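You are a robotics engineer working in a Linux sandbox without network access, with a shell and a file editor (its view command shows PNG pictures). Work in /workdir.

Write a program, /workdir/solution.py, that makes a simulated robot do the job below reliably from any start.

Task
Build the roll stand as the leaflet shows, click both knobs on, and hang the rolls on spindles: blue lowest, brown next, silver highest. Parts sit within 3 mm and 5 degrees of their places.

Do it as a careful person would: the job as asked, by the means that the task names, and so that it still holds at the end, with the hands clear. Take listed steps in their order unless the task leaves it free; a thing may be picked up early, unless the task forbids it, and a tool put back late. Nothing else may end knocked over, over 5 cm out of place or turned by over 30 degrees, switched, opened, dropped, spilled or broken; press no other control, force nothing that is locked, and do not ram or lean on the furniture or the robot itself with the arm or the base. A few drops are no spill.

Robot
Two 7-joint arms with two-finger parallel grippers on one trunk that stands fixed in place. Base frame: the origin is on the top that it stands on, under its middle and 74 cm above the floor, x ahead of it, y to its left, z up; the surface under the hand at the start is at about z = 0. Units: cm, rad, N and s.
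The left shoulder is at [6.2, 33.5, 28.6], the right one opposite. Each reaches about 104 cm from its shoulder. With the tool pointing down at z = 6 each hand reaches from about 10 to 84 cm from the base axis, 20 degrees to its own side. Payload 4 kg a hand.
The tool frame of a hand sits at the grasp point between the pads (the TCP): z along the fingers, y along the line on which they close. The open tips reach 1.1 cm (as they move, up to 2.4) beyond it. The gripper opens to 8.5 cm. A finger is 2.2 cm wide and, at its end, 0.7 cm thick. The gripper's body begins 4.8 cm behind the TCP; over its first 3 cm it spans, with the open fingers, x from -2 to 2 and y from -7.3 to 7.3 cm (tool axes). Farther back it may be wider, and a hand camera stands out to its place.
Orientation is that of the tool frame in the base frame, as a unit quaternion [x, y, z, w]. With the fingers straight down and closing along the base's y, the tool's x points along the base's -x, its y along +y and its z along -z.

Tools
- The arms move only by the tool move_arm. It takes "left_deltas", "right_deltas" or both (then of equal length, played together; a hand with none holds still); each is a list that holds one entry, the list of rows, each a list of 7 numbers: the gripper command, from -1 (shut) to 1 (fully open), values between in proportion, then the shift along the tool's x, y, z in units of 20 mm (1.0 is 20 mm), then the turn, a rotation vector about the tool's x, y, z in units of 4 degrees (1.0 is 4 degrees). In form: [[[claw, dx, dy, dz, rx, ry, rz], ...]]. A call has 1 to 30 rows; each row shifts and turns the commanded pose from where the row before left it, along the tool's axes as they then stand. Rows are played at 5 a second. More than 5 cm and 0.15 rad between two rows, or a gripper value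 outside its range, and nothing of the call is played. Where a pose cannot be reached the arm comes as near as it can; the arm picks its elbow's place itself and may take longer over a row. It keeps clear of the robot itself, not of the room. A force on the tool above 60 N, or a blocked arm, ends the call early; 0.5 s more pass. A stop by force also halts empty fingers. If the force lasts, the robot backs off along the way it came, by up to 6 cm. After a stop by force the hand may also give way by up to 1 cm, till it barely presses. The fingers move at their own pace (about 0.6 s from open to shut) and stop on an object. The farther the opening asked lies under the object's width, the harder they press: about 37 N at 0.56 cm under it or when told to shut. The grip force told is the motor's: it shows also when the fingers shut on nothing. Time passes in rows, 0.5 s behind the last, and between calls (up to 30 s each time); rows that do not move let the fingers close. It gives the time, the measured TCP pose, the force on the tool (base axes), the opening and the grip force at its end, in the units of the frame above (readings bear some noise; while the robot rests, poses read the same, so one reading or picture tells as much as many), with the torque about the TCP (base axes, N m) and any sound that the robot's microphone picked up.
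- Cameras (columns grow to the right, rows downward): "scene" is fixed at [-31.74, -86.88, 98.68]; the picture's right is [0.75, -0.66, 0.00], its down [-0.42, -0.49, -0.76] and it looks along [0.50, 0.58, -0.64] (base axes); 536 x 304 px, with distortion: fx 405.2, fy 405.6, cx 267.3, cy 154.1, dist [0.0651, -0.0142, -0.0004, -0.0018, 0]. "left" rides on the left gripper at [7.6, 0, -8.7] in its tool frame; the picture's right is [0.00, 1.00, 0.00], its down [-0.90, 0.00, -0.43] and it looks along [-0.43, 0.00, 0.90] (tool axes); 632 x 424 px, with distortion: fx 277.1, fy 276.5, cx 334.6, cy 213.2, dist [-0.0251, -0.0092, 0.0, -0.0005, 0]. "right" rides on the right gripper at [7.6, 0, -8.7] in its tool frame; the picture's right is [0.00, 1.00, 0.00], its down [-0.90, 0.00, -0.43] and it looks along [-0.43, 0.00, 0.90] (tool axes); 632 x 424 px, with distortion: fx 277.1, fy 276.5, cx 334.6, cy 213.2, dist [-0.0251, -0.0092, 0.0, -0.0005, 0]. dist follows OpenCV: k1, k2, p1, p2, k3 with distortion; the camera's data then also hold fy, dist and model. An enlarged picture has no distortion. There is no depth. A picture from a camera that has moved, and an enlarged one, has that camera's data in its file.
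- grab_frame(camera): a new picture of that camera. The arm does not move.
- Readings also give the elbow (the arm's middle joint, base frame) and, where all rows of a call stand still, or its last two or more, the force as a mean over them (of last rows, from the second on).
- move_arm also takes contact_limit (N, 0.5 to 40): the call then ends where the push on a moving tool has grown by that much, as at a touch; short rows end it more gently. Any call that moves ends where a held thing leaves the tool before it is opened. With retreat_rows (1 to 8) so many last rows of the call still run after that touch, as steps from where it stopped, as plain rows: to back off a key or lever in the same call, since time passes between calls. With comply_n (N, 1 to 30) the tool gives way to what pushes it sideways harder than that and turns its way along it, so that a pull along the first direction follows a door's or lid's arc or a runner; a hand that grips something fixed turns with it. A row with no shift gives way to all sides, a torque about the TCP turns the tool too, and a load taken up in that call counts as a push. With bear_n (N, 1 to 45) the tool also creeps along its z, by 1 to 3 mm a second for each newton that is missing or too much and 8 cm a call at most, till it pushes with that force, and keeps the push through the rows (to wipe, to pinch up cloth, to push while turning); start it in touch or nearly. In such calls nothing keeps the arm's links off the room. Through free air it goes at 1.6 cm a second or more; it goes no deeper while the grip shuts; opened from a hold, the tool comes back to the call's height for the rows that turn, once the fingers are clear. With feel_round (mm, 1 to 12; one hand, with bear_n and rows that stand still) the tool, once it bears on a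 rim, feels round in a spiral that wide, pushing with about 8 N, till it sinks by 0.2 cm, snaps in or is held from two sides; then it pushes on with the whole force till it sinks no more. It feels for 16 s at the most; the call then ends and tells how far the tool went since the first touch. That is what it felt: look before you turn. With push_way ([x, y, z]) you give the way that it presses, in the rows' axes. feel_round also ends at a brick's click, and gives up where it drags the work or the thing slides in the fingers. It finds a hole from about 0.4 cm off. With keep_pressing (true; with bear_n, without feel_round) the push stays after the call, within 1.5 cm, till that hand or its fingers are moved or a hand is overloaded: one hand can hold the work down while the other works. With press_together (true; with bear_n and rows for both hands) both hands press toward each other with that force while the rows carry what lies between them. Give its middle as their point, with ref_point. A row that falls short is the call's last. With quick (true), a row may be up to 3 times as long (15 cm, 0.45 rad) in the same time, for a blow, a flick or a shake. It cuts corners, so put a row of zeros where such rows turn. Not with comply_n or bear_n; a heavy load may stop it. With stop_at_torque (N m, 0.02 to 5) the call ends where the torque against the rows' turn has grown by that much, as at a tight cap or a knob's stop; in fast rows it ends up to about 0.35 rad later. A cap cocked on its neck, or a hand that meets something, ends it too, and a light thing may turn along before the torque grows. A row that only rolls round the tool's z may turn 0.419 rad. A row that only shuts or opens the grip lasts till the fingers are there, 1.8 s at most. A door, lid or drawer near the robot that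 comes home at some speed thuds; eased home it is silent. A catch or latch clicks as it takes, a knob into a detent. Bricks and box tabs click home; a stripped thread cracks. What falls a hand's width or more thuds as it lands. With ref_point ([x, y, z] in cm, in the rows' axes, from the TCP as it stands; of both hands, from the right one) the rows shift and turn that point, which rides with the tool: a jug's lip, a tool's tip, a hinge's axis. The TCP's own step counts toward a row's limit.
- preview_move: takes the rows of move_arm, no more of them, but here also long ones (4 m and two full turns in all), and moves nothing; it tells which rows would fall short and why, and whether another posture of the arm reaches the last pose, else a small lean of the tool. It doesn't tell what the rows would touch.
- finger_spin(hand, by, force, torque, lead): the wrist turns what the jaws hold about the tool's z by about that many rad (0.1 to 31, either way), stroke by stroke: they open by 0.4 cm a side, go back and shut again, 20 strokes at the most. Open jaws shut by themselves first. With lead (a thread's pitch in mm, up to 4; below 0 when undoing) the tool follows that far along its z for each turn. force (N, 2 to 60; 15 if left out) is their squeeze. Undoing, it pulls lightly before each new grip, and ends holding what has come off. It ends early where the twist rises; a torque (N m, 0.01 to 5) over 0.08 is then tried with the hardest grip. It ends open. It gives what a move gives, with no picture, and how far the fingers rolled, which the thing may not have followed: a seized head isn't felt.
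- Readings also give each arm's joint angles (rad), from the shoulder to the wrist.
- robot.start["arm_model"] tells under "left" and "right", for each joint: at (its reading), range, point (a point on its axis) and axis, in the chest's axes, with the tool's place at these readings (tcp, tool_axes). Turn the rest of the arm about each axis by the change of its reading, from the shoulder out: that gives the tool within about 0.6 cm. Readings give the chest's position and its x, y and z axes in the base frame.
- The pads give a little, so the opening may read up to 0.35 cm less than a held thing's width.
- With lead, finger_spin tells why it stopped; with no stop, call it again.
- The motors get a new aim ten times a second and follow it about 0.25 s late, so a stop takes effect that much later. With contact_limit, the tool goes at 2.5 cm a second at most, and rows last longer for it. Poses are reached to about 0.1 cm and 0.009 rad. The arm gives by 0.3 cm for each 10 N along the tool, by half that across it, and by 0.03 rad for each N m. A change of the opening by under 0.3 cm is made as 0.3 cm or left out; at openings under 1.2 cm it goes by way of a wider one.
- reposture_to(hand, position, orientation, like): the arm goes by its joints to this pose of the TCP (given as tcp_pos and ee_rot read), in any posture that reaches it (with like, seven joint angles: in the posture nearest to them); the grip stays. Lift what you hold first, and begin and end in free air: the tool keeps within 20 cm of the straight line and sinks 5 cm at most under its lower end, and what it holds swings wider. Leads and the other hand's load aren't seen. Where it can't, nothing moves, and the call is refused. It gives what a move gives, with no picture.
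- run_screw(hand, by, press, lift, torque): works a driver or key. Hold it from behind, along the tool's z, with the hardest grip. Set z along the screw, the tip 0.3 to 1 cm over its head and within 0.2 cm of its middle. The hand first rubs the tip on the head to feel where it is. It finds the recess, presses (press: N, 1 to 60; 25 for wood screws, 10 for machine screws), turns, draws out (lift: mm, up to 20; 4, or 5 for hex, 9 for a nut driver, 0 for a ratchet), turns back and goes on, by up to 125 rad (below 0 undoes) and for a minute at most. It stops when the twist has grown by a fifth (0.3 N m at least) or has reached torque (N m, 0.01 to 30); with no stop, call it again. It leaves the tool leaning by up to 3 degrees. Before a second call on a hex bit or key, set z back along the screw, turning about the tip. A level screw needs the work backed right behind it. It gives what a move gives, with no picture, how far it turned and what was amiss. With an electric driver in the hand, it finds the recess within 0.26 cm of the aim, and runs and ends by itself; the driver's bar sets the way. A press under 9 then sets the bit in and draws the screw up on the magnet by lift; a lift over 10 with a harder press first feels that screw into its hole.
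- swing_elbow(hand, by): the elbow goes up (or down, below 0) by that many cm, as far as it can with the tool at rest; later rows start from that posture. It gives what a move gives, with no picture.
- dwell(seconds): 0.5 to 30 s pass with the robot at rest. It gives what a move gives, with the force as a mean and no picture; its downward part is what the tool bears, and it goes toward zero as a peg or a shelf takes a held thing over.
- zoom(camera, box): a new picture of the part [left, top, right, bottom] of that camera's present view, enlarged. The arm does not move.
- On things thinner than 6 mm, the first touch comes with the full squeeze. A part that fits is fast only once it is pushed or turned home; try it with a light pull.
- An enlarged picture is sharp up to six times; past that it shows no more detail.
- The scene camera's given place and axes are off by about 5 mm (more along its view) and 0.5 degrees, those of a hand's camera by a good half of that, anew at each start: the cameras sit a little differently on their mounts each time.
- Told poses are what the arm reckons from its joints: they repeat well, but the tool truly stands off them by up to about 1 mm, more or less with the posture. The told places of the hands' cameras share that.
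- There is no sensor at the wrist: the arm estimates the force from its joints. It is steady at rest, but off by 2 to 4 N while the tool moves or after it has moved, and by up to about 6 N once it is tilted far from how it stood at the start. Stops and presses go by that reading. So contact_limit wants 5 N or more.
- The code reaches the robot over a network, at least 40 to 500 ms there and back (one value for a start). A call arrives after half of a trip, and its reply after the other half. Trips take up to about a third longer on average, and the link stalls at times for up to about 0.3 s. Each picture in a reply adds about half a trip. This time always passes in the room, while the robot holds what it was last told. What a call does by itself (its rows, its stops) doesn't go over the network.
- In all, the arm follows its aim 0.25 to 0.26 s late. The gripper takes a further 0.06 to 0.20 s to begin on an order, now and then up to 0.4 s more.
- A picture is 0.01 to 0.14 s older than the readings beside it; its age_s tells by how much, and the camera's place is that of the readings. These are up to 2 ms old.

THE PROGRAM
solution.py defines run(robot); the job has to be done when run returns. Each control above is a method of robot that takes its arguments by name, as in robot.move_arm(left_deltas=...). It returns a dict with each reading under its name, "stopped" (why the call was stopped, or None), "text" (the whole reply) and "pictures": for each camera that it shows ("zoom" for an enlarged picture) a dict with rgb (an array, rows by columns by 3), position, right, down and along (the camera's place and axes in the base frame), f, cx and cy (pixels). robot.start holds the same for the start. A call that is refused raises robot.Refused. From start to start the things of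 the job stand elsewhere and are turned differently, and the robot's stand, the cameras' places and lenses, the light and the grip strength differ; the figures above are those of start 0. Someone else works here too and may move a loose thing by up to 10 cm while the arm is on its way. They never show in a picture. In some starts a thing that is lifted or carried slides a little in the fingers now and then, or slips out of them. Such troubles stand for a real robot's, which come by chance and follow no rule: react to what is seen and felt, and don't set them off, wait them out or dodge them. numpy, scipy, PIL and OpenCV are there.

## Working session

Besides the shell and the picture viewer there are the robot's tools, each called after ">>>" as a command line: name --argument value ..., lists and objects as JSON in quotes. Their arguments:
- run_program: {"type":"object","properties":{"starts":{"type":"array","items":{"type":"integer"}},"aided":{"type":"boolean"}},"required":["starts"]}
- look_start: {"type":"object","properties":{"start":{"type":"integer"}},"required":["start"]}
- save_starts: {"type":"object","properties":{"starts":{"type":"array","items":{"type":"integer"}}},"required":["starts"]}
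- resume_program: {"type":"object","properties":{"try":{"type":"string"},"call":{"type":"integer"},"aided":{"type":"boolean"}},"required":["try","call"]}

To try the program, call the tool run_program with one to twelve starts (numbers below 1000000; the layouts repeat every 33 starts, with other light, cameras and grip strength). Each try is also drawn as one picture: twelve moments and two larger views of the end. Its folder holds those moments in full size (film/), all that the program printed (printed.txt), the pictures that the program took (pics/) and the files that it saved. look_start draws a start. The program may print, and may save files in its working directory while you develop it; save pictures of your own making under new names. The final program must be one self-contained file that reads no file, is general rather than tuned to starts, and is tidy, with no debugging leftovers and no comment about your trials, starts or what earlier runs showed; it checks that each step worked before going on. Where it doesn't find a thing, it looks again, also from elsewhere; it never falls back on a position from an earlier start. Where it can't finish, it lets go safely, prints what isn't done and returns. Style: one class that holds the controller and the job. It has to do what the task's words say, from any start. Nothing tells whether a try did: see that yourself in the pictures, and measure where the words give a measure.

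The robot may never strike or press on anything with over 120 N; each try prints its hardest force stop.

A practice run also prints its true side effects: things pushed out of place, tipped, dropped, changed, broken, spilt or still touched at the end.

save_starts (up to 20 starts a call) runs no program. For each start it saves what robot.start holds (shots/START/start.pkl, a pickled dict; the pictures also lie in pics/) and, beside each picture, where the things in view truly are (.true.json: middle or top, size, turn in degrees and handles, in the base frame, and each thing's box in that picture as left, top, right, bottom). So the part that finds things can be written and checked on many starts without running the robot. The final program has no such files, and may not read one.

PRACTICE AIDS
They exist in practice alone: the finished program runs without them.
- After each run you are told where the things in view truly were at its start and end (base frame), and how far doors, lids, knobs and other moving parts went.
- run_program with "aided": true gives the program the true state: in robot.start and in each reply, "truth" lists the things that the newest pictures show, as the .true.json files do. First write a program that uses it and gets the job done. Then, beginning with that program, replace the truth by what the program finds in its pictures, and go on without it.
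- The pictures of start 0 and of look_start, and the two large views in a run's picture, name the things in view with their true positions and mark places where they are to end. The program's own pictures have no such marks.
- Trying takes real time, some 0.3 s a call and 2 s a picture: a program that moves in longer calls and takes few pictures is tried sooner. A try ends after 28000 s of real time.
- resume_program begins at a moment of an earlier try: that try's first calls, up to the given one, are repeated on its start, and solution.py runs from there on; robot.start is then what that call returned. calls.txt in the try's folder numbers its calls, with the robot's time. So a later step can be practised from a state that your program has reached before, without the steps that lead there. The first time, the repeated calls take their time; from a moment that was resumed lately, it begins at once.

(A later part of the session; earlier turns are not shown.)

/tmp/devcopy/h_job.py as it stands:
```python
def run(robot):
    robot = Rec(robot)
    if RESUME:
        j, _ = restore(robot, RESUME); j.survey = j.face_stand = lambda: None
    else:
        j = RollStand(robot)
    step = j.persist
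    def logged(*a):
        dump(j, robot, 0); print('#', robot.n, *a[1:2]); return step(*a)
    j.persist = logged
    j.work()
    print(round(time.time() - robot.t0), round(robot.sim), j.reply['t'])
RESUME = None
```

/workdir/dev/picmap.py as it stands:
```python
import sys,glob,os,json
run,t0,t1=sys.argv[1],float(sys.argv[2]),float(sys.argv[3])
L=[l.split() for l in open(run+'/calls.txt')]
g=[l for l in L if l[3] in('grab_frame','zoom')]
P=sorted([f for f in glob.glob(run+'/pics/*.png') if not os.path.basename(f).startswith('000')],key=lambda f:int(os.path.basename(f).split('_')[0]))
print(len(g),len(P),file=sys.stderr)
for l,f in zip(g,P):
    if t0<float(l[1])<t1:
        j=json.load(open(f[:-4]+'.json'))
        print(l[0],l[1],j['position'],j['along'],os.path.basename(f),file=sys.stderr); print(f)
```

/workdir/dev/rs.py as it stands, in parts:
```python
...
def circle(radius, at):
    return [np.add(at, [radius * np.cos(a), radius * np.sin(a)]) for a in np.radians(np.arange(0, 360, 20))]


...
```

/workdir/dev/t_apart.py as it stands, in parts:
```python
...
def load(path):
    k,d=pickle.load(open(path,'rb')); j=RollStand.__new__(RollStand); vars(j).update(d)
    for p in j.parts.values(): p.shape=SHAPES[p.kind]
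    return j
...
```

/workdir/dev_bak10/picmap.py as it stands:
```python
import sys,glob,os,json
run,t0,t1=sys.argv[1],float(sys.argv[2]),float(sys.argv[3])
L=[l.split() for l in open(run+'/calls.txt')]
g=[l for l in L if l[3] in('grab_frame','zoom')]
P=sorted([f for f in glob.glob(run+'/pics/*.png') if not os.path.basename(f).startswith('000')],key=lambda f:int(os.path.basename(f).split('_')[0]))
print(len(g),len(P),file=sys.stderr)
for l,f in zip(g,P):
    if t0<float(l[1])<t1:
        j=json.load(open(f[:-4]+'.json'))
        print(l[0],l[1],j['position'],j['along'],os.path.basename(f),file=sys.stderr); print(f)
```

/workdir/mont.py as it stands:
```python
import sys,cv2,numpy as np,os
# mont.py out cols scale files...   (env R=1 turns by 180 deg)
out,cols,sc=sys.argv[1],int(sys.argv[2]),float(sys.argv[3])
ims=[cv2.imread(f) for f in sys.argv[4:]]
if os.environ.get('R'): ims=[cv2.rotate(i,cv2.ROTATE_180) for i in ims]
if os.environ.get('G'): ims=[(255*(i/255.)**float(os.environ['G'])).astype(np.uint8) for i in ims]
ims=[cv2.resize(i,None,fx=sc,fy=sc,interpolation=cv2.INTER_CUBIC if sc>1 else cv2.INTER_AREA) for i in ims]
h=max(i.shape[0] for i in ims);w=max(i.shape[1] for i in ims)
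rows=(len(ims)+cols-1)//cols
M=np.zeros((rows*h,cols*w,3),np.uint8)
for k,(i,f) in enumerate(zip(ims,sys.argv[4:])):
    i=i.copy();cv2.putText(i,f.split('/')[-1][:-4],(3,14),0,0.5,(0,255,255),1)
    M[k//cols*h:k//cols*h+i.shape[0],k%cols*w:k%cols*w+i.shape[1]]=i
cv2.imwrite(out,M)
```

```bash
cd /workdir; python3 dev/picmap.py runs/034_start830 1000 3000 | tail -n +30 | grep -v '^runs' | head -120; ls runs/034_start830/film; tail -3 runs/034_start830/calls.txt; cd runs/034_start830/pics; python3 /workdir/mont.py /tmp/m2.png 3 0.82 355_left.png 360_left.png 364_left.png 366_left.png 372_left.png 395_left.png $(ls | awk -F_ '$1>397' | head -6)
```

```text
00_0s.png
01_39s.png
02_113s.png
03_196s.png
04_310s.png
05_440s.png
06_715s.png
07_1031s.png
08_1308s.png
09_1540s.png
10_1912s.png
11_2205s.png
644 2201.5 s move_arm
645 2203.7 s move_arm
646 2204.9 s move_arm184 184
351 1002.3 [31.2, 41.24, 34.21] [0.1521, -0.2692, -0.951] 399_left.png
353 1007.3 [46.3, 37.12, 34.25] [-0.2678, -0.1503, -0.9517] 401_left.png
355 1027.0 [33.67, 38.26, 29.62] [-0.2646, -0.1523, -0.9523] 403_left.png
357 1031.8 [21.96, 41.62, 29.58] [0.154, -0.2744, -0.9492] 406_left.png
360 1067.6 [33.72, 40.38, 19.35] [-0.4159, -0.3618, -0.8343] 409_left.png
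375 1097.5 [47.3, 19.88, 40.06] [-0.2661, -0.1575, -0.951] 425_left.png
377 1102.4 [30.45, 24.42, 40.02] [0.155, -0.2637, -0.9521] 427_left.png
379 1107.9 [20.41, 44.63, 36.0] [0.1586, -0.2712, -0.9494] 429_left.png
381 1112.9 [36.52, 40.22, 36.11] [-0.269, -0.1506, -0.9513] 431_left.png
383 1125.7 [33.8, 38.77, 29.77] [-0.272, -0.1514, -0.9503] 433_left.png
385 1130.5 [22.04, 42.04, 29.65] [0.1561, -0.2746, -0.9488] 435_left.png
388 1161.1 [34.66, 40.59, 18.7] [-0.4329, -0.3648, -0.8243] 439_left.png
404 1190.2 [47.18, 19.98, 40.11] [-0.2645, -0.1534, -0.9521] 455_left.png
406 1195.2 [30.48, 24.48, 39.94] [0.1566, -0.2738, -0.9489] 457_left.png
408 1200.4 [21.04, 44.35, 36.11] [0.1496, -0.2699, -0.9512] 459_left.png
410 1205.3 [36.92, 40.11, 36.07] [-0.2666, -0.1601, -0.9504] 461_left.png
412 1218.1 [47.68, 36.5, 34.25] [-0.2679, -0.1494, -0.9518] 463_left.png
414 1223.0 [32.63, 40.78, 34.26] [0.1561, -0.2704, -0.95] 466_left.png
416 1242.6 [40.02, 37.79, 28.39] [0.159, -0.2707, -0.9495] 468_left.png
418 1247.5 [51.96, 34.67, 28.45] [-0.27, -0.1572, -0.9499] 470_left.png
420 1252.1 [15.79, 53.43, 43.95] [0.0018, 0.0032, -1.0] 472_left.png
422 1257.2 [18.2, 11.92, 44.08] [-0.004, -0.0014, -1.0] 474_left.png
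425 1264.6 [15.96, -50.1, 43.92] [-0.0043, 0.0004, -1.0] 477_right.png
427 1269.2 [18.06, -14.06, 43.95] [0.0029, -0.0043, -1.0] 479_right.png
429 1273.8 [41.89, 41.39, 43.92] [0.0014, -0.0023, -1.0] 481_left.png
431 1277.6 [41.89, -22.7, 43.98] [0.0039, -0.0017, -1.0] 483_right.png
433 1308.8 [20.57, 43.85, 34.19] [0.1562, -0.2654, -0.9514] 486_left.png
435 1313.6 [35.81, 39.84, 34.18] [-0.2727, -0.1589, -0.9489] 488_left.png
437 1346.1 [33.73, 38.7, 28.36] [-0.2641, -0.1503, -0.9528] 490_left.png
439 1351.0 [21.88, 41.94, 28.38] [0.1621, -0.269, -0.9494] 492_left.png
444 1386.6 [25.17, 32.87, 18.52] [-0.2476, -0.2944, -0.9231] 498_right.png
461 1422.3 [47.32, 19.99, 40.0] [-0.2629, -0.156, -0.9521] 515_left.png
463 1427.3 [30.51, 24.44, 40.12] [0.1569, -0.2674, -0.9507] 517_left.png
465 1432.9 [20.34, 43.72, 36.04] [0.1466, -0.2687, -0.952] 519_left.png
467 1437.8 [36.21, 39.43, 36.19] [-0.2676, -0.1563, -0.9508] 521_left.png
469 1451.3 [46.26, 37.08, 34.26] [-0.2675, -0.1542, -0.9512] 524_left.png
471 1456.0 [31.15, 41.23, 34.19] [0.1597, -0.274, -0.9483] 526_left.png
473 1475.8 [39.55, 38.67, 31.27] [0.1516, -0.2636, -0.9527] 528_left.png
475 1480.6 [51.27, 35.6, 31.31] [-0.2661, -0.1579, -0.9509] 530_left.png
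477 1485.2 [15.91, 53.33, 44.01] [-0.0032, -0.0009, -1.0] 532_left.png
479 1490.3 [17.83, 11.95, 44.0] [0.0003, -0.0011, -1.0] 534_left.png
481 1495.5 [15.85, -49.99, 43.98] [0.0036, -0.0029, -1.0] 536_right.png
483 1500.2 [18.1, -14.2, 43.9] [-0.0023, -0.0015, -1.0] 538_right.png
485 1504.7 [41.98, 41.35, 44.07] [-0.0003, -0.0034, -1.0] 540_left.png
487 1508.5 [42.0, -22.6, 43.83] [-0.0026, -0.0003, -1.0] 542_right.png
489 1540.1 [20.53, 43.86, 34.21] [0.161, -0.2609, -0.9519] 545_left.png
491 1545.0 [35.88, 39.9, 34.13] [-0.2767, -0.1593, -0.9477] 547_left.png
493 1577.5 [34.23, 38.25, 29.78] [-0.2652, -0.1522, -0.9522] 549_left.png
495 1582.4 [22.36, 41.41, 29.82] [0.158, -0.2669, -0.9507] 551_left.png
500 1626.8 [25.68, 28.38, 21.14] [0.0707, 0.3107, -0.9479] 557_left.png
517 1657.9 [26.06, 19.84, 40.03] [0.2678, -0.1551, -0.9509] 574_left.png
519 1665.5 [47.35, 7.45, 40.17] [-0.2651, 0.1593, -0.9509] 576_left.png
521 1671.7 [36.7, 39.73, 35.97] [-0.2732, -0.1607, -0.9484] 578_left.png
523 1676.4 [20.87, 44.11, 36.16] [0.1536, -0.2649, -0.952] 580_left.png
525 1688.7 [38.38, 40.07, 34.19] [0.1607, -0.2686, -0.9497] 582_left.png
527 1693.6 [53.51, 36.09, 34.17] [-0.2685, -0.1575, -0.9503] 584_left.png
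529 1711.3 [44.42, 35.79, 29.53] [-0.2735, -0.1491, -0.9502] 587_left.png
531 1716.2 [32.54, 39.07, 29.43] [0.1572, -0.2692, -0.9502] 589_left.png
533 1720.2 [15.97, 53.5, 44.0] [0.0011, -0.004, -1.0] 591_left.png
535 1725.6 [17.97, 11.84, 43.83] [-0.0016, 0.0035, -1.0] 593_left.png
537 1730.2 [16.01, -50.1, 43.95] [-0.0032, 0.0009, -1.0] 595_right.png
539 1734.9 [17.92, -14.19, 43.93] [0.002, -0.0015, -1.0] 597_right.png
541 1739.7 [41.87, 41.39, 44.05] [0.0003, 0.0008, -1.0] 599_left.png
543 1743.6 [41.9, -22.64, 43.9] [0.0019, -0.0009, -1.0] 601_right.png
545 1775.6 [21.36, 43.41, 34.22] [0.1573, -0.2637, -0.9517] 603_left.png
547 1780.5 [36.52, 39.41, 34.17] [-0.2747, -0.1573, -0.9485] 605_left.png
549 1813.1 [34.32, 38.28, 29.82] [-0.2659, -0.1579, -0.951] 608_left.png
551 1818.0 [22.51, 41.33, 29.86] [0.1568, -0.2688, -0.9504] 610_left.png
554 1853.5 [34.64, 40.5, 19.05] [-0.4261, -0.372, -0.8247] 613_left.png
571 1883.0 [47.34, 19.97, 40.06] [-0.27, -0.1545, -0.9504] 630_left.png
573 1887.8 [30.44, 24.37, 39.96] [0.1581, -0.2682, -0.9504] 632_left.png
575 1893.5 [21.09, 44.19, 36.1] [0.1562, -0.269, -0.9504] 634_left.png
577 1898.3 [37.18, 39.85, 36.08] [-0.2694, -0.155, -0.9504] 636_left.png
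579 1912.1 [52.88, 36.13, 34.18] [-0.2694, -0.1552, -0.9504] 639_left.png
581 1917.0 [37.7, 40.13, 34.31] [0.1592, -0.262, -0.9519] 641_left.png
583 1936.5 [32.73, 38.98, 29.33] [0.1576, -0.2702, -0.9498] 643_left.png
585 1941.2 [44.67, 35.89, 29.2] [-0.2696, -0.1607, -0.9495] 645_left.png
587 1945.7 [15.92, 53.28, 44.14] [-0.0041, 0.0005, -1.0] 647_left.png
589 1950.7 [17.89, 11.85, 43.96] [0.002, 0.0006, -1.0] 649_left.png
591 1955.4 [15.95, -50.02, 43.99] [0.0018, -0.0031, -1.0] 651_right.png
593 1960.1 [18.01, -14.18, 43.92] [-0.0053, 0.0025, -1.0] 653_right.png
595 1964.9 [41.78, 41.48, 43.91] [-0.0017, -0.0019, -1.0] 655_left.png
597 1968.4 [41.9, -22.59, 44.0] [0.0052, 0.0008, -1.0] 657_right.png
599 2001.6 [21.31, 43.38, 34.27] [0.1569, -0.2652, -0.9514] 659_left.png
601 2006.5 [36.54, 39.36, 34.18] [-0.2736, -0.1531, -0.9496] 661_left.png
603 2039.4 [45.51, 35.51, 28.42] [-0.2657, -0.1601, -0.9506] 664_left.png
605 2044.3 [33.65, 38.58, 28.53] [0.1544, -0.2666, -0.9514] 666_left.png
609 2073.0 [36.56, 33.67, 18.82] [0.4745, -0.1758, -0.8625] 670_left.png
615 2085.0 [30.48, 24.25, 39.96] [0.1598, -0.2635, -0.9513] 676_left.png
617 2089.8 [47.38, 19.97, 40.02] [-0.2684, -0.1598, -0.95] 678_left.png
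619 2095.0 [47.88, 36.8, 36.17] [-0.2671, -0.1518, -0.9516] 680_left.png
621 2099.9 [31.85, 41.16, 36.14] [0.1573, -0.2679, -0.9506] 682_left.png
623 2113.4 [39.26, 39.76, 34.2] [0.1495, -0.2686, -0.9516] 684_left.png
625 2118.5 [54.33, 35.7, 34.31] [-0.2652, -0.1547, -0.9517] 686_left.png
627 2138.7 [34.64, 38.21, 29.93] [-0.2697, -0.1565, -0.9501] 688_left.png
629 2143.8 [22.79, 41.31, 29.91] [0.1545, -0.2699, -0.9504] 690_left.png
632 2179.7 [35.09, 40.94, 18.19] [-0.438, -0.41, -0.8] 694_left.png
Traceback (most recent call last):
  File "/workdir/mont.py", line 7, in <module>
    ims=[cv2.resize(i,None,fx=sc,fy=sc,interpolation=cv2.INTER_CUBIC if sc>1 else cv2.INTER_AREA) for i in ims]
         ~~~~~~~~~~^^^^^^^^^^^^^^^^^^^^^^^^^^^^^^^^^^^^^^^^^^^^^^^^^^^^^^^^^^^^^^^^^^^^^^^^^^^^^^
cv2.error: OpenCV(4.12.0) /io/opencv/modules/imgproc/src/resize.cpp:4208: error: (-215:Assertion failed) !ssize.empty() in function 'resize'
```

```bash
cd /workdir/runs/034_start830/pics; python3 /workdir/mont.py /tmp/m2.png 3 0.82 364_left.png 372_left.png 403_left.png 409_left.png 433_left.png 439_left.png 490_left.png 498_right.png 549_left.png 557_left.png 613_left.png 694_left.png
```

```text
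(no output)
```

View /tmp/m2.png

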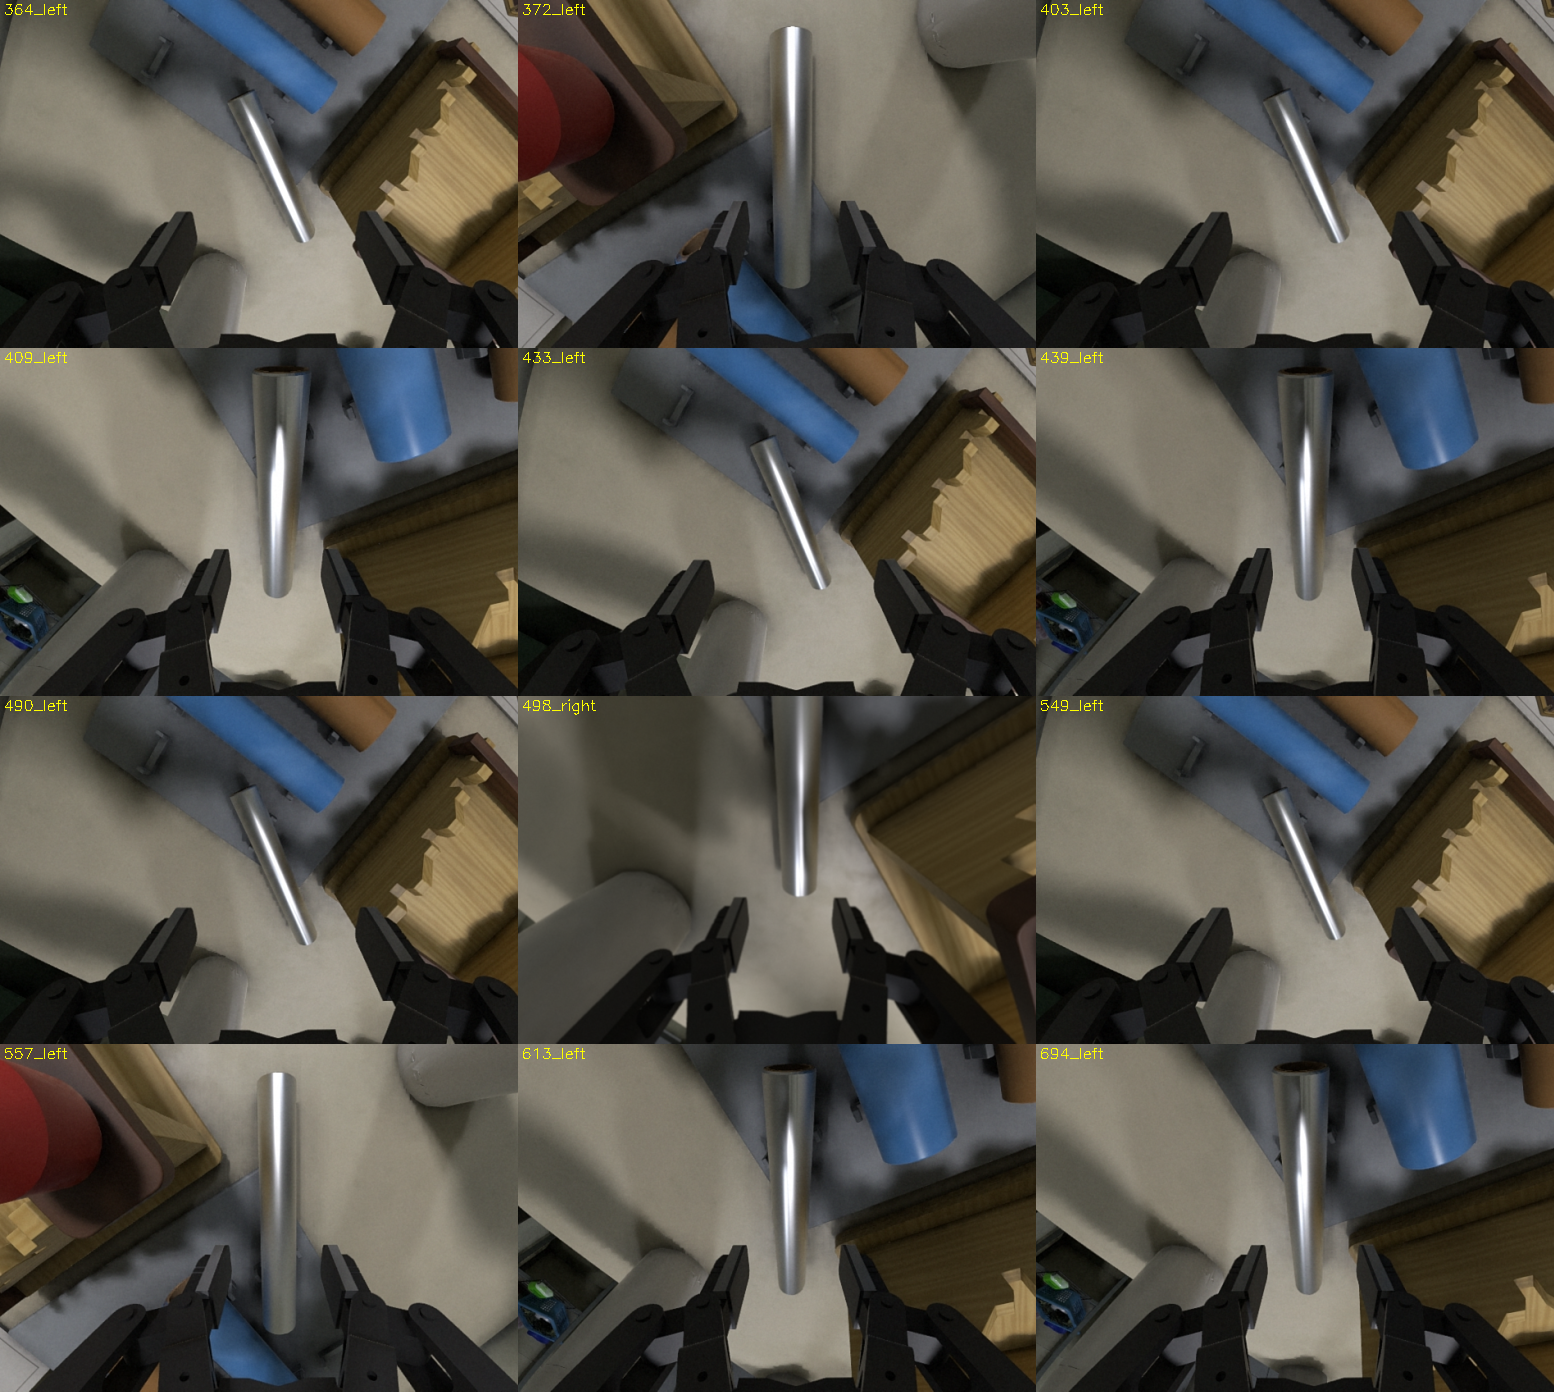

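```bash
cd /workdir; grep -n "GENTLE\|^RELEASE\|^SEATS\|^CORE\|^SAG" dev/p1_shapes.py; sed -n '/^def new_hold/,/^def twins/p' dev/p1_shapes.py | head -150
```

```text
290:SEATS = {"silver": (5.5, 7.8), "brown": (0.0, 5.8), "blue": (-5.5, 3.8)}
291:CORE, SPINDLE_RADIUS, NECK_RADIUS, SPINDLE_END, ROLL_END = 1.3, 0.8, 0.4, 14.5, 9.97
292:SAG = CORE - SPINDLE_RADIUS
332:RELEASE, GENTLE, RACK_PITCH = 0.6, 10.0, 4.7
def new_hold(cost, pose, width, clearance, proper=True):
    """The tool's pose in the part's axes, what the fingers span there, and how far they open to get there or away."""
    return Record(cost=cost, pose=pose, width=width, opening=width + clearance, proper=proper)


def pinches(kind, tips, way, across, pitches, clearance, cost=0.0, width=None):
    """Holds with the finger tips at a point of the part; with a width of their own they are only makeshifts."""
    part, found, proper = SHAPES[kind], [], width is None
    width = width or part.width
    balls = hand_balls(width)
    balls = balls[balls[:, 3] > 0.2]
    for pitch in pitches:
        pose = frame(np.cross(across, way), across, tips) @ shift(z=-0.9) @ turn(Y, pitch) @ shift(z=0.9 - tip_depth(width))
        if np.min(distance(part, moved(pose, balls[:, :3])) - balls[:, 3]) > 0.1:
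            found.append(new_hold(cost + abs(pitch - pitches[0]) / 15, pose, width, clearance, proper))
    return found


@lru_cache(maxsize=None)
def holds(kind):
    """The ways to hold a kind of part, the best first; the camera is mostly on the side of the nearer end."""
    some, many = (0, 15, -15), (0, 15, -15, 30, -30, 45, -45)
    if kind == "panel":
        found = [hold for side, cost in ((-1, 0.0), (1, 0.3)) for depth, more in ((5.8, 0.0), (6.5, 0.5))
                 for hold in pinches(kind, (2.4, depth, 0), -Y, side * Z, many[:5], 1.8, cost + more)]
    elif kind == "rail":
        found = pinches(kind, (4.5, -0.1, 0), -Y, Z, many, 2.0) + pinches(kind, (4.5, 0.3, 0), -Y, Z, many, 2.0, 0.5)
    elif kind == "tie":
        found = pinches(kind, (4.5, 0, -0.8), -Z, -Y, many, 1.6) + pinches(kind, (4.5, 0, -0.25), -Z, -Y, many, 1.6, 0.8)
    elif kind == "knob":
        found = [hold for tips, cost in ((-0.6, 0.0), (-0.25, 0.7))
                 for hold in pinches(kind, (tips, 0, 0), -X, Y, many, 2.0, cost)]
        for side, (degrees, x, z, cost, clearance) in itertools.product((1, -1), TURNING_HOLDS):
            pose = shift(x, 0, side * z) @ turn(Y, side * degrees - 90) @ shift(z=-tip_depth(KNOB_WIDTH))
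            found.append(new_hold(cost, pose, KNOB_WIDTH, clearance))
    elif kind == "spindle":
        found = [hold for x, tips, pitch, cost in SPINDLE_HOLDS for hold in pinches(kind, (x, 0, tips), -Z, -Y, [pitch], 1.8, cost)]
    else:
        found = [hold for tips, cost in ((-1.4, 0.0), (-0.9, 0.7), (-0.5, 1.8)) for hold in pinches(kind, (0, 0, tips), -Z, -Y, some, 1.6, cost)]
        found += [hold for x in (0, 1.2, -1.2, 2.3, -2.3, 3.5, -3.5)
                  for hold in pinches(kind, (x, 0, -0.8), -Z, -Y, some, 1.0, 1.8 + 1.4 * abs(x))]
    return sorted(found, key=lambda hold: hold.cost)


@lru_cache(maxsize=None)
def makeshifts(kind):
    """All ways to take a part that has fallen, also those from which the other hand has to take it over."""
    if kind == "knob":
        return []
    if kind == "panel":
        grips = [((x, y, 0.3 * face), face * Z, across, width, cost) for face in (1, -1)
                 for x, y, across, width, cost in ((-5.3, 2.4, Y, 6.8, 0.0), (9.4, 11.2, X, 2.2, 2.0))]
        grips += [((x, y, 0), way, Z, 1.2, 1.0) for x, y, way in ((-8, 1.7, X), (8, 3, -X), (0, 1.5, Y), (-7, 2.5, -Y))]
    elif kind in ("rail", "tie"):
        grips = [((x, 0, 0.25 * face), face * Z, Y, {"rail": 3.0, "tie": 2.8}[kind], abs(x - 4) / 4) for face in (1, -1) for x in (4, 0, 8.5)]
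        grips += [((x, 0.2 * edge, 0), edge * Y, Z, 1.0, abs(x - 4) / 4) for edge in (1, -1) for x in (4, 0, 8)]
    else:
        grips = [((x, 0, -0.5), -Z, Y, SHAPES[kind].width, x / 4) for x in (0, 4, 7.5)]
    found = [hold for (tips, way, across, width, cost), side, (clearance, more) in itertools.product(grips, (1, -1), ((1.6, 4), (0.7, 7)))
             for hold in pinches(kind, tips, way, side * across, (0, 25, -25), clearance, cost + more, width)]
    return sorted(found + holds(kind), key=lambda hold: hold.cost)


def easiest(choices):
    return min(choices, key=lambda choice: choice[0], default=(np.inf, None, None))


def twins(kind, pose):
```

```bash
cd /workdir; cat > solution.py <<'EOF'
def run(robot):
    r = robot.grab_frame(camera="scene")
    for t in r.get("truth", []):
        print(t)
    print(r["text"])
EOF
```

```text
(no output)
```

>>> resume_program --try "runs/034_start830" --call 243 --aided true

```text
start 830: the program ran to its end; ended at 615 s after 1 calls; force stops 0; side effects: none; picture: runs/035_start830/film.png
truly, at the start (base frame, cm): roll stand base middle [36.6, 13.7, 1.0], turned -96.0 degrees; stepped end panel middle [44.5, 45.0, 8.9], turned -90.0 degrees; stepped end panel middle [49.2, 45.0, 8.9], turned -90.0 degrees; roll spindle middle [28.7, -22.0, 2.6], turned -90.0 degrees; small freezer bag roll middle [32.0, 45.0, 3.8], turned -90.0 degrees; roll spindle middle [33.5, -22.0, 2.6], turned -90.0 degrees; small parchment roll middle [39.3, 45.0, 3.9], turned -90.0 degrees; roll spindle middle [38.3, -22.0, 2.6], turned -90.0 degrees; small foil roll middle [16.8, 50.5, 1.7], turned -89.0 degrees; notched rail middle [48.8, -22.0, 2.5], turned -90.0 degrees; tie bar middle [43.6,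 -22.0, 2.3], turned -90.0 degrees; stud knob middle [15.1, -19.8, 1.1], turned -119.0 degrees; stud knob middle [15.5, -6.9, 1.1], turned 91.0 degrees; grey draining board middle [36.0, -22.0, 1.2], turned -90.0 degrees; roll stand leaflet middle [62.5, 11.5, 13.3], turned -90.0 degrees; grey draining board middle [36.0, 45.0, 1.8], turned -90.0 degrees
truly, at the end (base frame, cm): roll stand base middle [36.6, 13.7, 1.0], turned -96.0 degrees; stepped end panel middle [35.6, 2.5, 8.9], turned 174.0 degrees; stepped end panel middle [37.8, 24.9, 8.9], turned 175.0 degrees; roll spindle middle [28.7, -22.0, 2.6], turned -90.0 degrees; small freezer bag roll middle [32.0, 45.0, 3.8], turned -90.0 degrees; roll spindle middle [33.5, -22.0, 2.6], turned -90.0 degrees; small parchment roll middle [39.3, 45.0, 3.9], turned -90.0 degrees; roll spindle middle [38.3, -22.0, 2.6], turned -90.0 degrees; small foil roll middle [16.6, 50.5, 1.7], turned -89.0 degrees; notched rail middle [45.8, 12.8, 4.7], turned 84.0 degrees; tie bar middle [27.3, 14.7, 15.1], turned -95.0 degrees; stud knob middle [26.2, 3.4, 16.8], turned -124.0 degrees; stud knob middle [15.5, -7.0, 1.1], turned 92.0 degrees; grey draining board middle [36.0, 45.0, 1.8], turned -90.0 degrees; grey draining board middle [36.0, -22.0, 1.2], turned -90.0 degrees; roll stand leaflet middle [62.5, 11.5, 13.3], turned -90.0 degrees
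{'name': 'roll stand base', 'centre': [36.6, 13.7, 1.0], 'size': [27.0, 22.0, 2.0], 'yaw': -96.0, 'tilt': 0, 'foot_top_z': [0.0, 2.0]}
{'name': 'stepped end panel', 'centre': [35.6, 2.5, 8.9], 'size': [21.0, 1.2, 15.7], 'yaw': 174.0, 'tilt': 0, 'foot_top_z': [1.1, 16.8]}
{'name': 'stepped end panel', 'centre': [37.8, 24.9, 8.9], 'size': [21.0, 1.2, 15.7], 'yaw': 175.0, 'tilt': 0, 'foot_top_z': [1.1, 16.8]}
{'name': 'roll spindle', 'centre': [28.7, -22.0, 2.6], 'size': [29.0, 1.6, 1.6], 'yaw': -90.0, 'tilt': 10, 'foot_top_z': [1.7, 3.5]}
{'name': 'small freezer bag roll', 'centre': [32.0, 45.0, 3.8], 'size': [20.0, 4.1, 4.1], 'yaw': -90.0, 'tilt': 0, 'foot_top_z': [1.8, 5.9]}
{'name': 'roll spindle', 'centre': [33.5, -22.0, 2.6], 'size': [29.0, 1.6, 1.6], 'yaw': -90.0, 'tilt': 10, 'foot_top_z': [1.7, 3.5]}
{'name': 'small parchment roll', 'centre': [39.3, 45.0, 3.9], 'size': [20.0, 4.3, 4.3], 'yaw': -90.0, 'tilt': 0, 'foot_top_z': [1.8, 6.1]}
{'name': 'roll spindle', 'centre': [38.3, -22.0, 2.6], 'size': [29.0, 1.6, 1.6], 'yaw': -90.0, 'tilt': 10, 'foot_top_z': [1.7, 3.5]}
{'name': 'small foil roll', 'centre': [16.6, 50.5, 1.7], 'size': [20.0, 3.5, 3.5], 'yaw': -89.0, 'tilt': 0, 'foot_top_z': [0.0, 3.5]}
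{'name': 'notched rail', 'centre': [45.8, 12.8, 4.7], 'size': [26.6, 1.0, 3.0], 'yaw': 84.0, 'tilt': 0, 'foot_top_z': [3.2, 6.2]}
{'name': 'tie bar', 'centre': [27.3, 14.7, 15.1], 'size': [26.6, 2.8, 1.0], 'yaw': -95.0, 'tilt': 0, 'foot_top_z': [14.6, 15.6]}
{'name': 'stud knob', 'centre': [26.2, 3.4, 16.8], 'size': [2.1, 2.1, 2.1], 'yaw': -124.0, 'tilt': 0, 'foot_top_z': [15.7, 17.8]}
{'name': 'stud knob', 'centre': [15.5, -7.0, 1.1], 'size': [2.1, 2.1, 2.1], 'yaw': 92.0, 'tilt': 0, 'foot_top_z': [0.0, 2.1]}
{'name': 'grey draining board', 'centre': [36.0, 45.0, 1.8], 'size': [30.0, 30.0, 3.5], 'yaw': -90.0, 'tilt': 0, 'foot_top_z': [0.0, 3.5]}
{'name': 'grey draining board', 'centre': [36.0, -22.0, 1.2], 'size': [30.0, 30.0, 2.4], 'yaw': -90.0, 'tilt': 0, 'foot_top_z': [0.0, 2.4]}
{'name': 'roll stand leaflet', 'centre': [62.5, 11.5, 13.3], 'size': [42.0, 19.3, 26.5], 'yaw': -90.0, 'tilt': 0, 'foot_top_z': [0.0, 26.5]}
taken
```

```bash
cd /workdir; cp final_v2.py solution.py
```

```text
(no output)
```

```bash
cd /workdir; cat runs/034_start830/pics/272_left.json | head -40; cat > /tmp/ov.py <<'EOF'
import json, numpy as np, cv2, sys
run='/workdir/runs/034_start830/pics/'
out=[]
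for n in sys.argv[1:]:
    d=json.load(open(run+n+'.json')); im=cv2.imread(run+n+'.png')
    R=np.array([d['right'],d['down'],d['along']]); p=np.array(d['position'])
    def proj(P):
        Q=(np.array(P,float)-p)@R.T
        return np.c_[Q[:,0]/Q[:,2]*d['f']+d['cx'],Q[:,1]/Q[:,2]*d['f']+d['cy']],Q[:,2]
    for (cx,cy),col in (((36,45),(0,255,0)),((41.8,43.5),(0,0,255))):
        c=[(cx-15,cy-15,.5),(cx+15,cy-15,.5),(cx+15,cy+15,.5),(cx-15,cy+15,.5),(cx-15,cy-15,.5)]
        for a,b in zip(c,c[1:]):
            px,z=proj(np.linspace(a,b,60))
            for (u,v),zz in zip(px,z):
                if zz>3 and abs(u)<2000 and abs(v)<2000: cv2.circle(im,(int(u),int(v)),1,col,-1)
    cv2.putText(im,n,(5,18),0,.6,(0,255,255),2); out.append(im)
rows=[np.hstack(out[i:i+3]) for i in range(0,len(out),3)]
cv2.imwrite('/tmp/m3.png',cv2.resize(np.vstack(rows),None,fx=.82,fy=.82,interpolation=cv2.INTER_AREA))
EOF
python3 /tmp/ov.py 251_left 260_left 268_left 272_left 274_left 283_left 305_left 307_left 330_left
```

```text
{"position": [27.11, 45.89, 36.08], "right": [0.8622, 0.5065, 0.0042], "down": [0.48, -0.8196, 0.3126], "along": [0.1618, -0.2675, -0.9499], "f": 277.1, "cx": 334.6, "cy": 213.2, "fy": 276.5, "dist": [-0.0251, -0.0092, 0.0, -0.0005, 0], "model": "radial", "age_s": 0.049}
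```

View /tmp/m3.png

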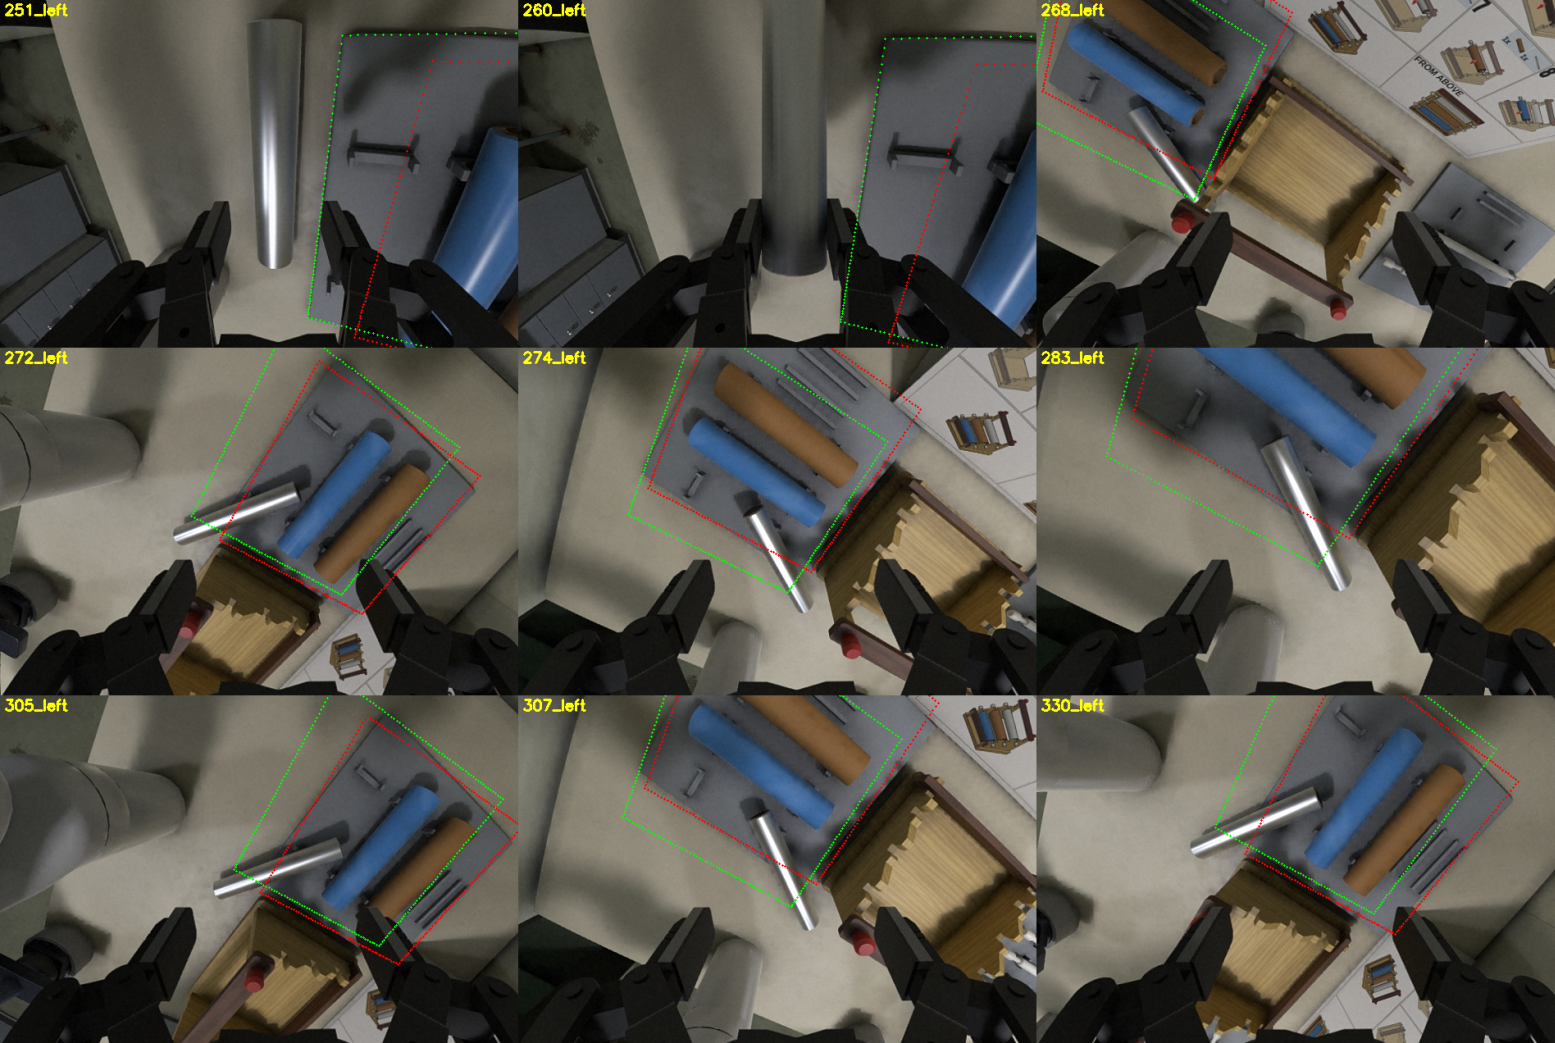

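```bash
cd /workdir; cat dev/t_blind.py; cat dev/h_job.py; ls dev; python3 dev/picmap.py runs/034_start830 480 562 | grep -v '^runs'; sed -n '205,229p' runs/034_start830/calls.txt
```

```text
"""Kinematic dry run of the whole job on the true layouts, without pictures."""
from util import *
import json, glob, time, io, contextlib, traceback
from multiprocessing import Pool
class Fake:
    class Refused(Exception): pass
    def __init__(s,start): s.start=start; s.t=0; s.rep=0; s.least=(9,'')
    def bind(s,j): s.j=j; s.q={h:j.joints[h].copy() for h in HANDS}; s.w={h:8.5 for h in HANDS}
    def reply(s,stopped=None):
        o={'stopped':stopped,'t':round(s.t),'text':'chest axes'+' '*70}
        for h in HANDS:
            P=s.j.forward(h,s.q[h])[0]; o[h+'_joint angles']=s.q[h].tolist(); o[h+'_tcp_pos']=P[:3,3].tolist(); o[h+'_ee_rot']=Rotation.from_matrix(P[:3,:3]).as_quat().tolist(); o[h+'_grip_width']=s.w[h]; o[h+'_force']=[0,0,0]; o[h+'_grasp_force']=10.0; o['heard']='snap'
        return o
    def move_arm(s,**k):
        for h in HANDS:
            if h+'_deltas' in k:
                P=s.j.forward(h,s.q[h])[0]; rows=k[h+'_deltas'][0]; assert len(rows)<=30
                for r in rows:
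                    st=np.array(r[1:])*[2,2,2,4,4,4]; assert norm(st[:3])<=5 and norm(st[3:])<=8.59,(st,)
                    P=P@motion(st); q=s.j.settle(h,s.q[h],P); a=s.j.arms[h]
                    if q is None or np.any(q<a.low-.06) or np.any(q>a.high+.03): return s.reply('joint limit')
                    s.q[h]=q; s.t+=.2
                w=(rows[-1][0]+1)*4.25
                if w<.01:
                    near=min(s.j.parts.values(),key=lambda p:distance(p.shape,moved(inverse(p.pose),moved(P,np.array([[0,0,1.3]]))))[0]-(.7 if p.kind in SEATS else 0)*1)
                    w=s.w[h] if s.j.holds[h] else near.shape.width
                s.w[h]=w; s.t+=.7
        return s.reply()
    def reposture_to(s,hand,like,**k):
        s.t+=np.abs(s.q[hand]-like).max()/.35; s.rep+=1; s.q[hand]=np.array(like); return s.reply()
    def dwell(s,**k): return s.reply()
class Blind(RollStand):
    def look(s,h): return Record(pose=s.tool[h]@s.camera[h])
    def snap(s,*a,**k): pass
    def examine(s,p): pass
    def wrong_way_round(s,*a): return False
    def fit(s,*a,**k): pass
    def match(s,*a,**k): return 1.0,100
    def clasp(s,hand,part,width): s.asked[hand]=width; s.play(hand,[s.tool[hand]]); return True
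    def lower(s,hand,target,force,beyond=0): s.play(hand,line([s.tool[hand],target],.25)); return 0.0
def truth(n):
    things=[]
    for f in glob.glob(f'/workdir/shots/{n}/pics/*.true.json'):
        for t in json.load(open(f))['things']:
            if not any(t['name']==u['name'] and t['centre']==u['centre'] for u in things): things.append(t)
    return things
def setup(n):
    start=pickle.load(open(f'/workdir/shots/{n}/start.pkl','rb')); r=Fake(start); j=Blind(r); r.bind(j); count={}
    for t in truth(n):
        k,P=truepose(t)
        if 'draining' in t['name']:
            k='left tray' if t['size'][2]>3 else 'right tray'; P=shift(*t['centre'][:2],0)@turn(Z,t['yaw']+90)
        if k is None: continue
        if k in SEATS and 0<t['tilt']<8 and t['foot_top_z'][1]-t['foot_top_z'][0]>t['size'][1]+.3:
            rise=np.degrees(np.arcsin((t['foot_top_z'][1]-t['foot_top_z'][0]-t['size'][1])/20)); tray=[u for u in truth(n) if 'draining' in u['name'] and u['size'][2]>3]
            toward=P[:3,0]@(np.array(tray[0]['centre'])-P[:3,3]) if tray else 1
            P=P@turn(Y,-rise*np.sign(toward))
        if k=='knob' and t['tilt']==90: P=shift(*t['centre'])@turn(Z,t['yaw'])
        if k=='knob' and t['tilt']==180: P=P@turn(Z,180)
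        count[k]=count.get(k,0)+1; name=f'{k} {count[k]}' if k in('panel','knob','spindle') else k
        j.parts[name]=j.new_part(k,P,name)
    for k,c,at in (('knob',1,(18,-20)),('knob',2,(12,-10)),('silver',1,None)):
        if count.get(k,0)<c:
            name=f'{k} {c}' if at else k; j.parts[name]=j.new_part(k,shift(*at,1.05)@ON_END if at else shift(13,9,1.75)@turn(Z,60),name)
    for k,y in (('left tray',1),('right tray',-1)):
        if k not in j.parts: j.parts[k]=j.new_part(k,(j.parts['brown'].pose@shift(0,-3.3,-3.9) if y>0 else j.parts['tie'].pose@shift(0,-7.6,-2.3))@turn(Z,90))
    left,right=(j.parts[name].pose[:3,3] for name in('left tray','right tray')); leaflet=unit(np.array([-26.5,0,19.3]))
    j.limits=[(Z,0.0),(-X,-right[0]-38),(-Y,-max((left[1]+right[1])/2+56,left[1]+21))]
    lf=[t for t in truth(n) if 'leaflet' in t['name']][0]
    j.fixtures=[j.new_part('mast foot',np.eye(4)),j.new_part('leaflet',shift(lf['centre'][0]-9.9,lf['centre'][1]))]
    return r,j
def one(n):
    out=io.StringIO(); t=time.time(); r=Fake(None)
    with contextlib.redirect_stdout(out):
        try:
            r,j=setup(n); j.stand_up_knobs(); j.face_stand()
            for _ in range(12):
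                for kind,place in j.remaining()[:1]: (j.hang if kind in SEATS else j.fit_on)(kind,place)
            j.look_over(); res="OK"
        except Trouble as e: res='TROUBLE '+str(e); print(traceback.format_exc(),{h:(j.tool[h][:3,3],j.joints[h]) for h in HANDS})
        except Exception: res=traceback.format_exc()[-700:]
    L=out.getvalue().splitlines(); open(f'/tmp/blind_{n}.txt','w').write(out.getvalue())
    brief=' '.join(l.split()[0][:2]+l.split()[1][0].upper()+str(round(float(l.split()[2]),1)) for l in L if len(l.split())==4 and l.split()[0] in SHAPES and l.split()[1] in HANDS)
    return f"{n} {res} t={r.t:.0f} rep={r.rep} cpu={time.time()-t:.0f} | {brief} | {[' '.join(l.split()[1:3]) for l in L if l.startswith('  hang')]} {[' '.join(l.split()[-3:]) for l in L if l.startswith('  meet')]}"
if __name__=='__main__':
    ns=[int(a) for a in sys.argv[1:]] or range(33)
    with Pool(2) as p:
        for s in p.imap(one,ns): print(s,flush=True)
def run(robot):
    import contextlib
    robot = Rec(robot)
    with open('verbose.txt', 'w', buffering=1) as f, contextlib.redirect_stdout(f):
        if RESUME:
            j, _ = restore(robot, RESUME); j.survey = j.face_stand = lambda: None
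        else:
            j = RollStand(robot)
        step = j.persist
        def logged(*a, **k):
            dump(j, robot, 0); print('#', robot.n, *a[1:2]); return step(*a, **k)
        j.persist = logged
        j.work()
    for l in open('verbose.txt'):
        if any(w in l for w in ('Trouble', 'Giving', 'The stand')): print(l.rstrip()[-150:])
    print(round(time.time() - robot.t0), round(robot.sim), j.reply['t'])
RESUME = None
calls.py
crop.py
ed.py
h_270.py
h_drop.py
h_exp1.py
h_exp2.py
h_exp3.py
h_job.py
h_panel.py
h_survey.py
kin0.py
mini.py
ortho.py
p1_shapes.py
p2_arm.py
p3_vision.py
p4_survey.py
p5_handle.py
p6_job.py
picmap.py
rec.py
replay.py
rs.py
t_23.py
t_270.py
t_409.py
t_again.py
t_apart.py
t_apart2.py
t_ax.py
t_axial.py
t_axial2.py
t_axial3.py
t_bias.py
t_blind.py
t_bore.py
t_cache.py
t_cal.py
t_cen.py
t_cmd.py
t_col.py
t_dbg.py
t_det.py
t_dim.py
t_droop.py
t_est.py
t_fall.py
t_find.py
t_fing.py
t_fit.py
t_gamma.py
t_grab.py
t_hyp.py
t_inside.py
t_knob.py
t_last.py
t_last2.py
t_leaf.py
t_lens.py
t_mount.py
t_rad.py
t_res.py
t_room.py
t_route.py
t_show.py
t_sil.py
t_sil2.py
t_sil3.py
t_sil4.py
t_slide.py
t_slide2.py
t_survey.py
t_tumble.py
util.py
205 485.1 s move_arm
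206 487.2 s move_arm
207 489.6 s move_arm
208 491.3 s move_arm
209 492.7 s move_arm
210 493.2 s grab_frame
211 523.7 s move_arm
212 527.2 s move_arm
213 527.7 s grab_frame
214 530.1 s move_arm
215 533.2 s move_arm
216 534.8 s move_arm
217 536.2 s move_arm
218 538.0 s move_arm
219 539.4 s move_arm
220 541.0 s move_arm
221 542.6 s move_arm
222 543.2 s grab_frame
223 548.4 s move_arm
224 551.0 s move_arm
225 554.3 s move_arm
226 556.1 s move_arm
227 557.7 s move_arm
228 560.6 s move_arm
229 561.1 s grab_frame184 184
210 493.2 [32.97, 31.96, 33.68] [-0.2551, -0.3418, -0.9045] 247_left.png
213 527.7 [20.92, 58.23, 18.69] [-0.2135, -0.4376, -0.8734] 251_left.png
222 543.2 [19.25, 58.13, 19.11] [-0.2153, -0.4231, -0.8802] 260_left.png
229 561.1 [47.37, 19.75, 39.96] [-0.2653, -0.1526, -0.952] 268_left.png
```

>>> save_starts --starts '[830]'

```text
shots/830: start.pkl, pics/000_scene.true.json, pics/000_right.true.json, pics/000_left.true.json
```

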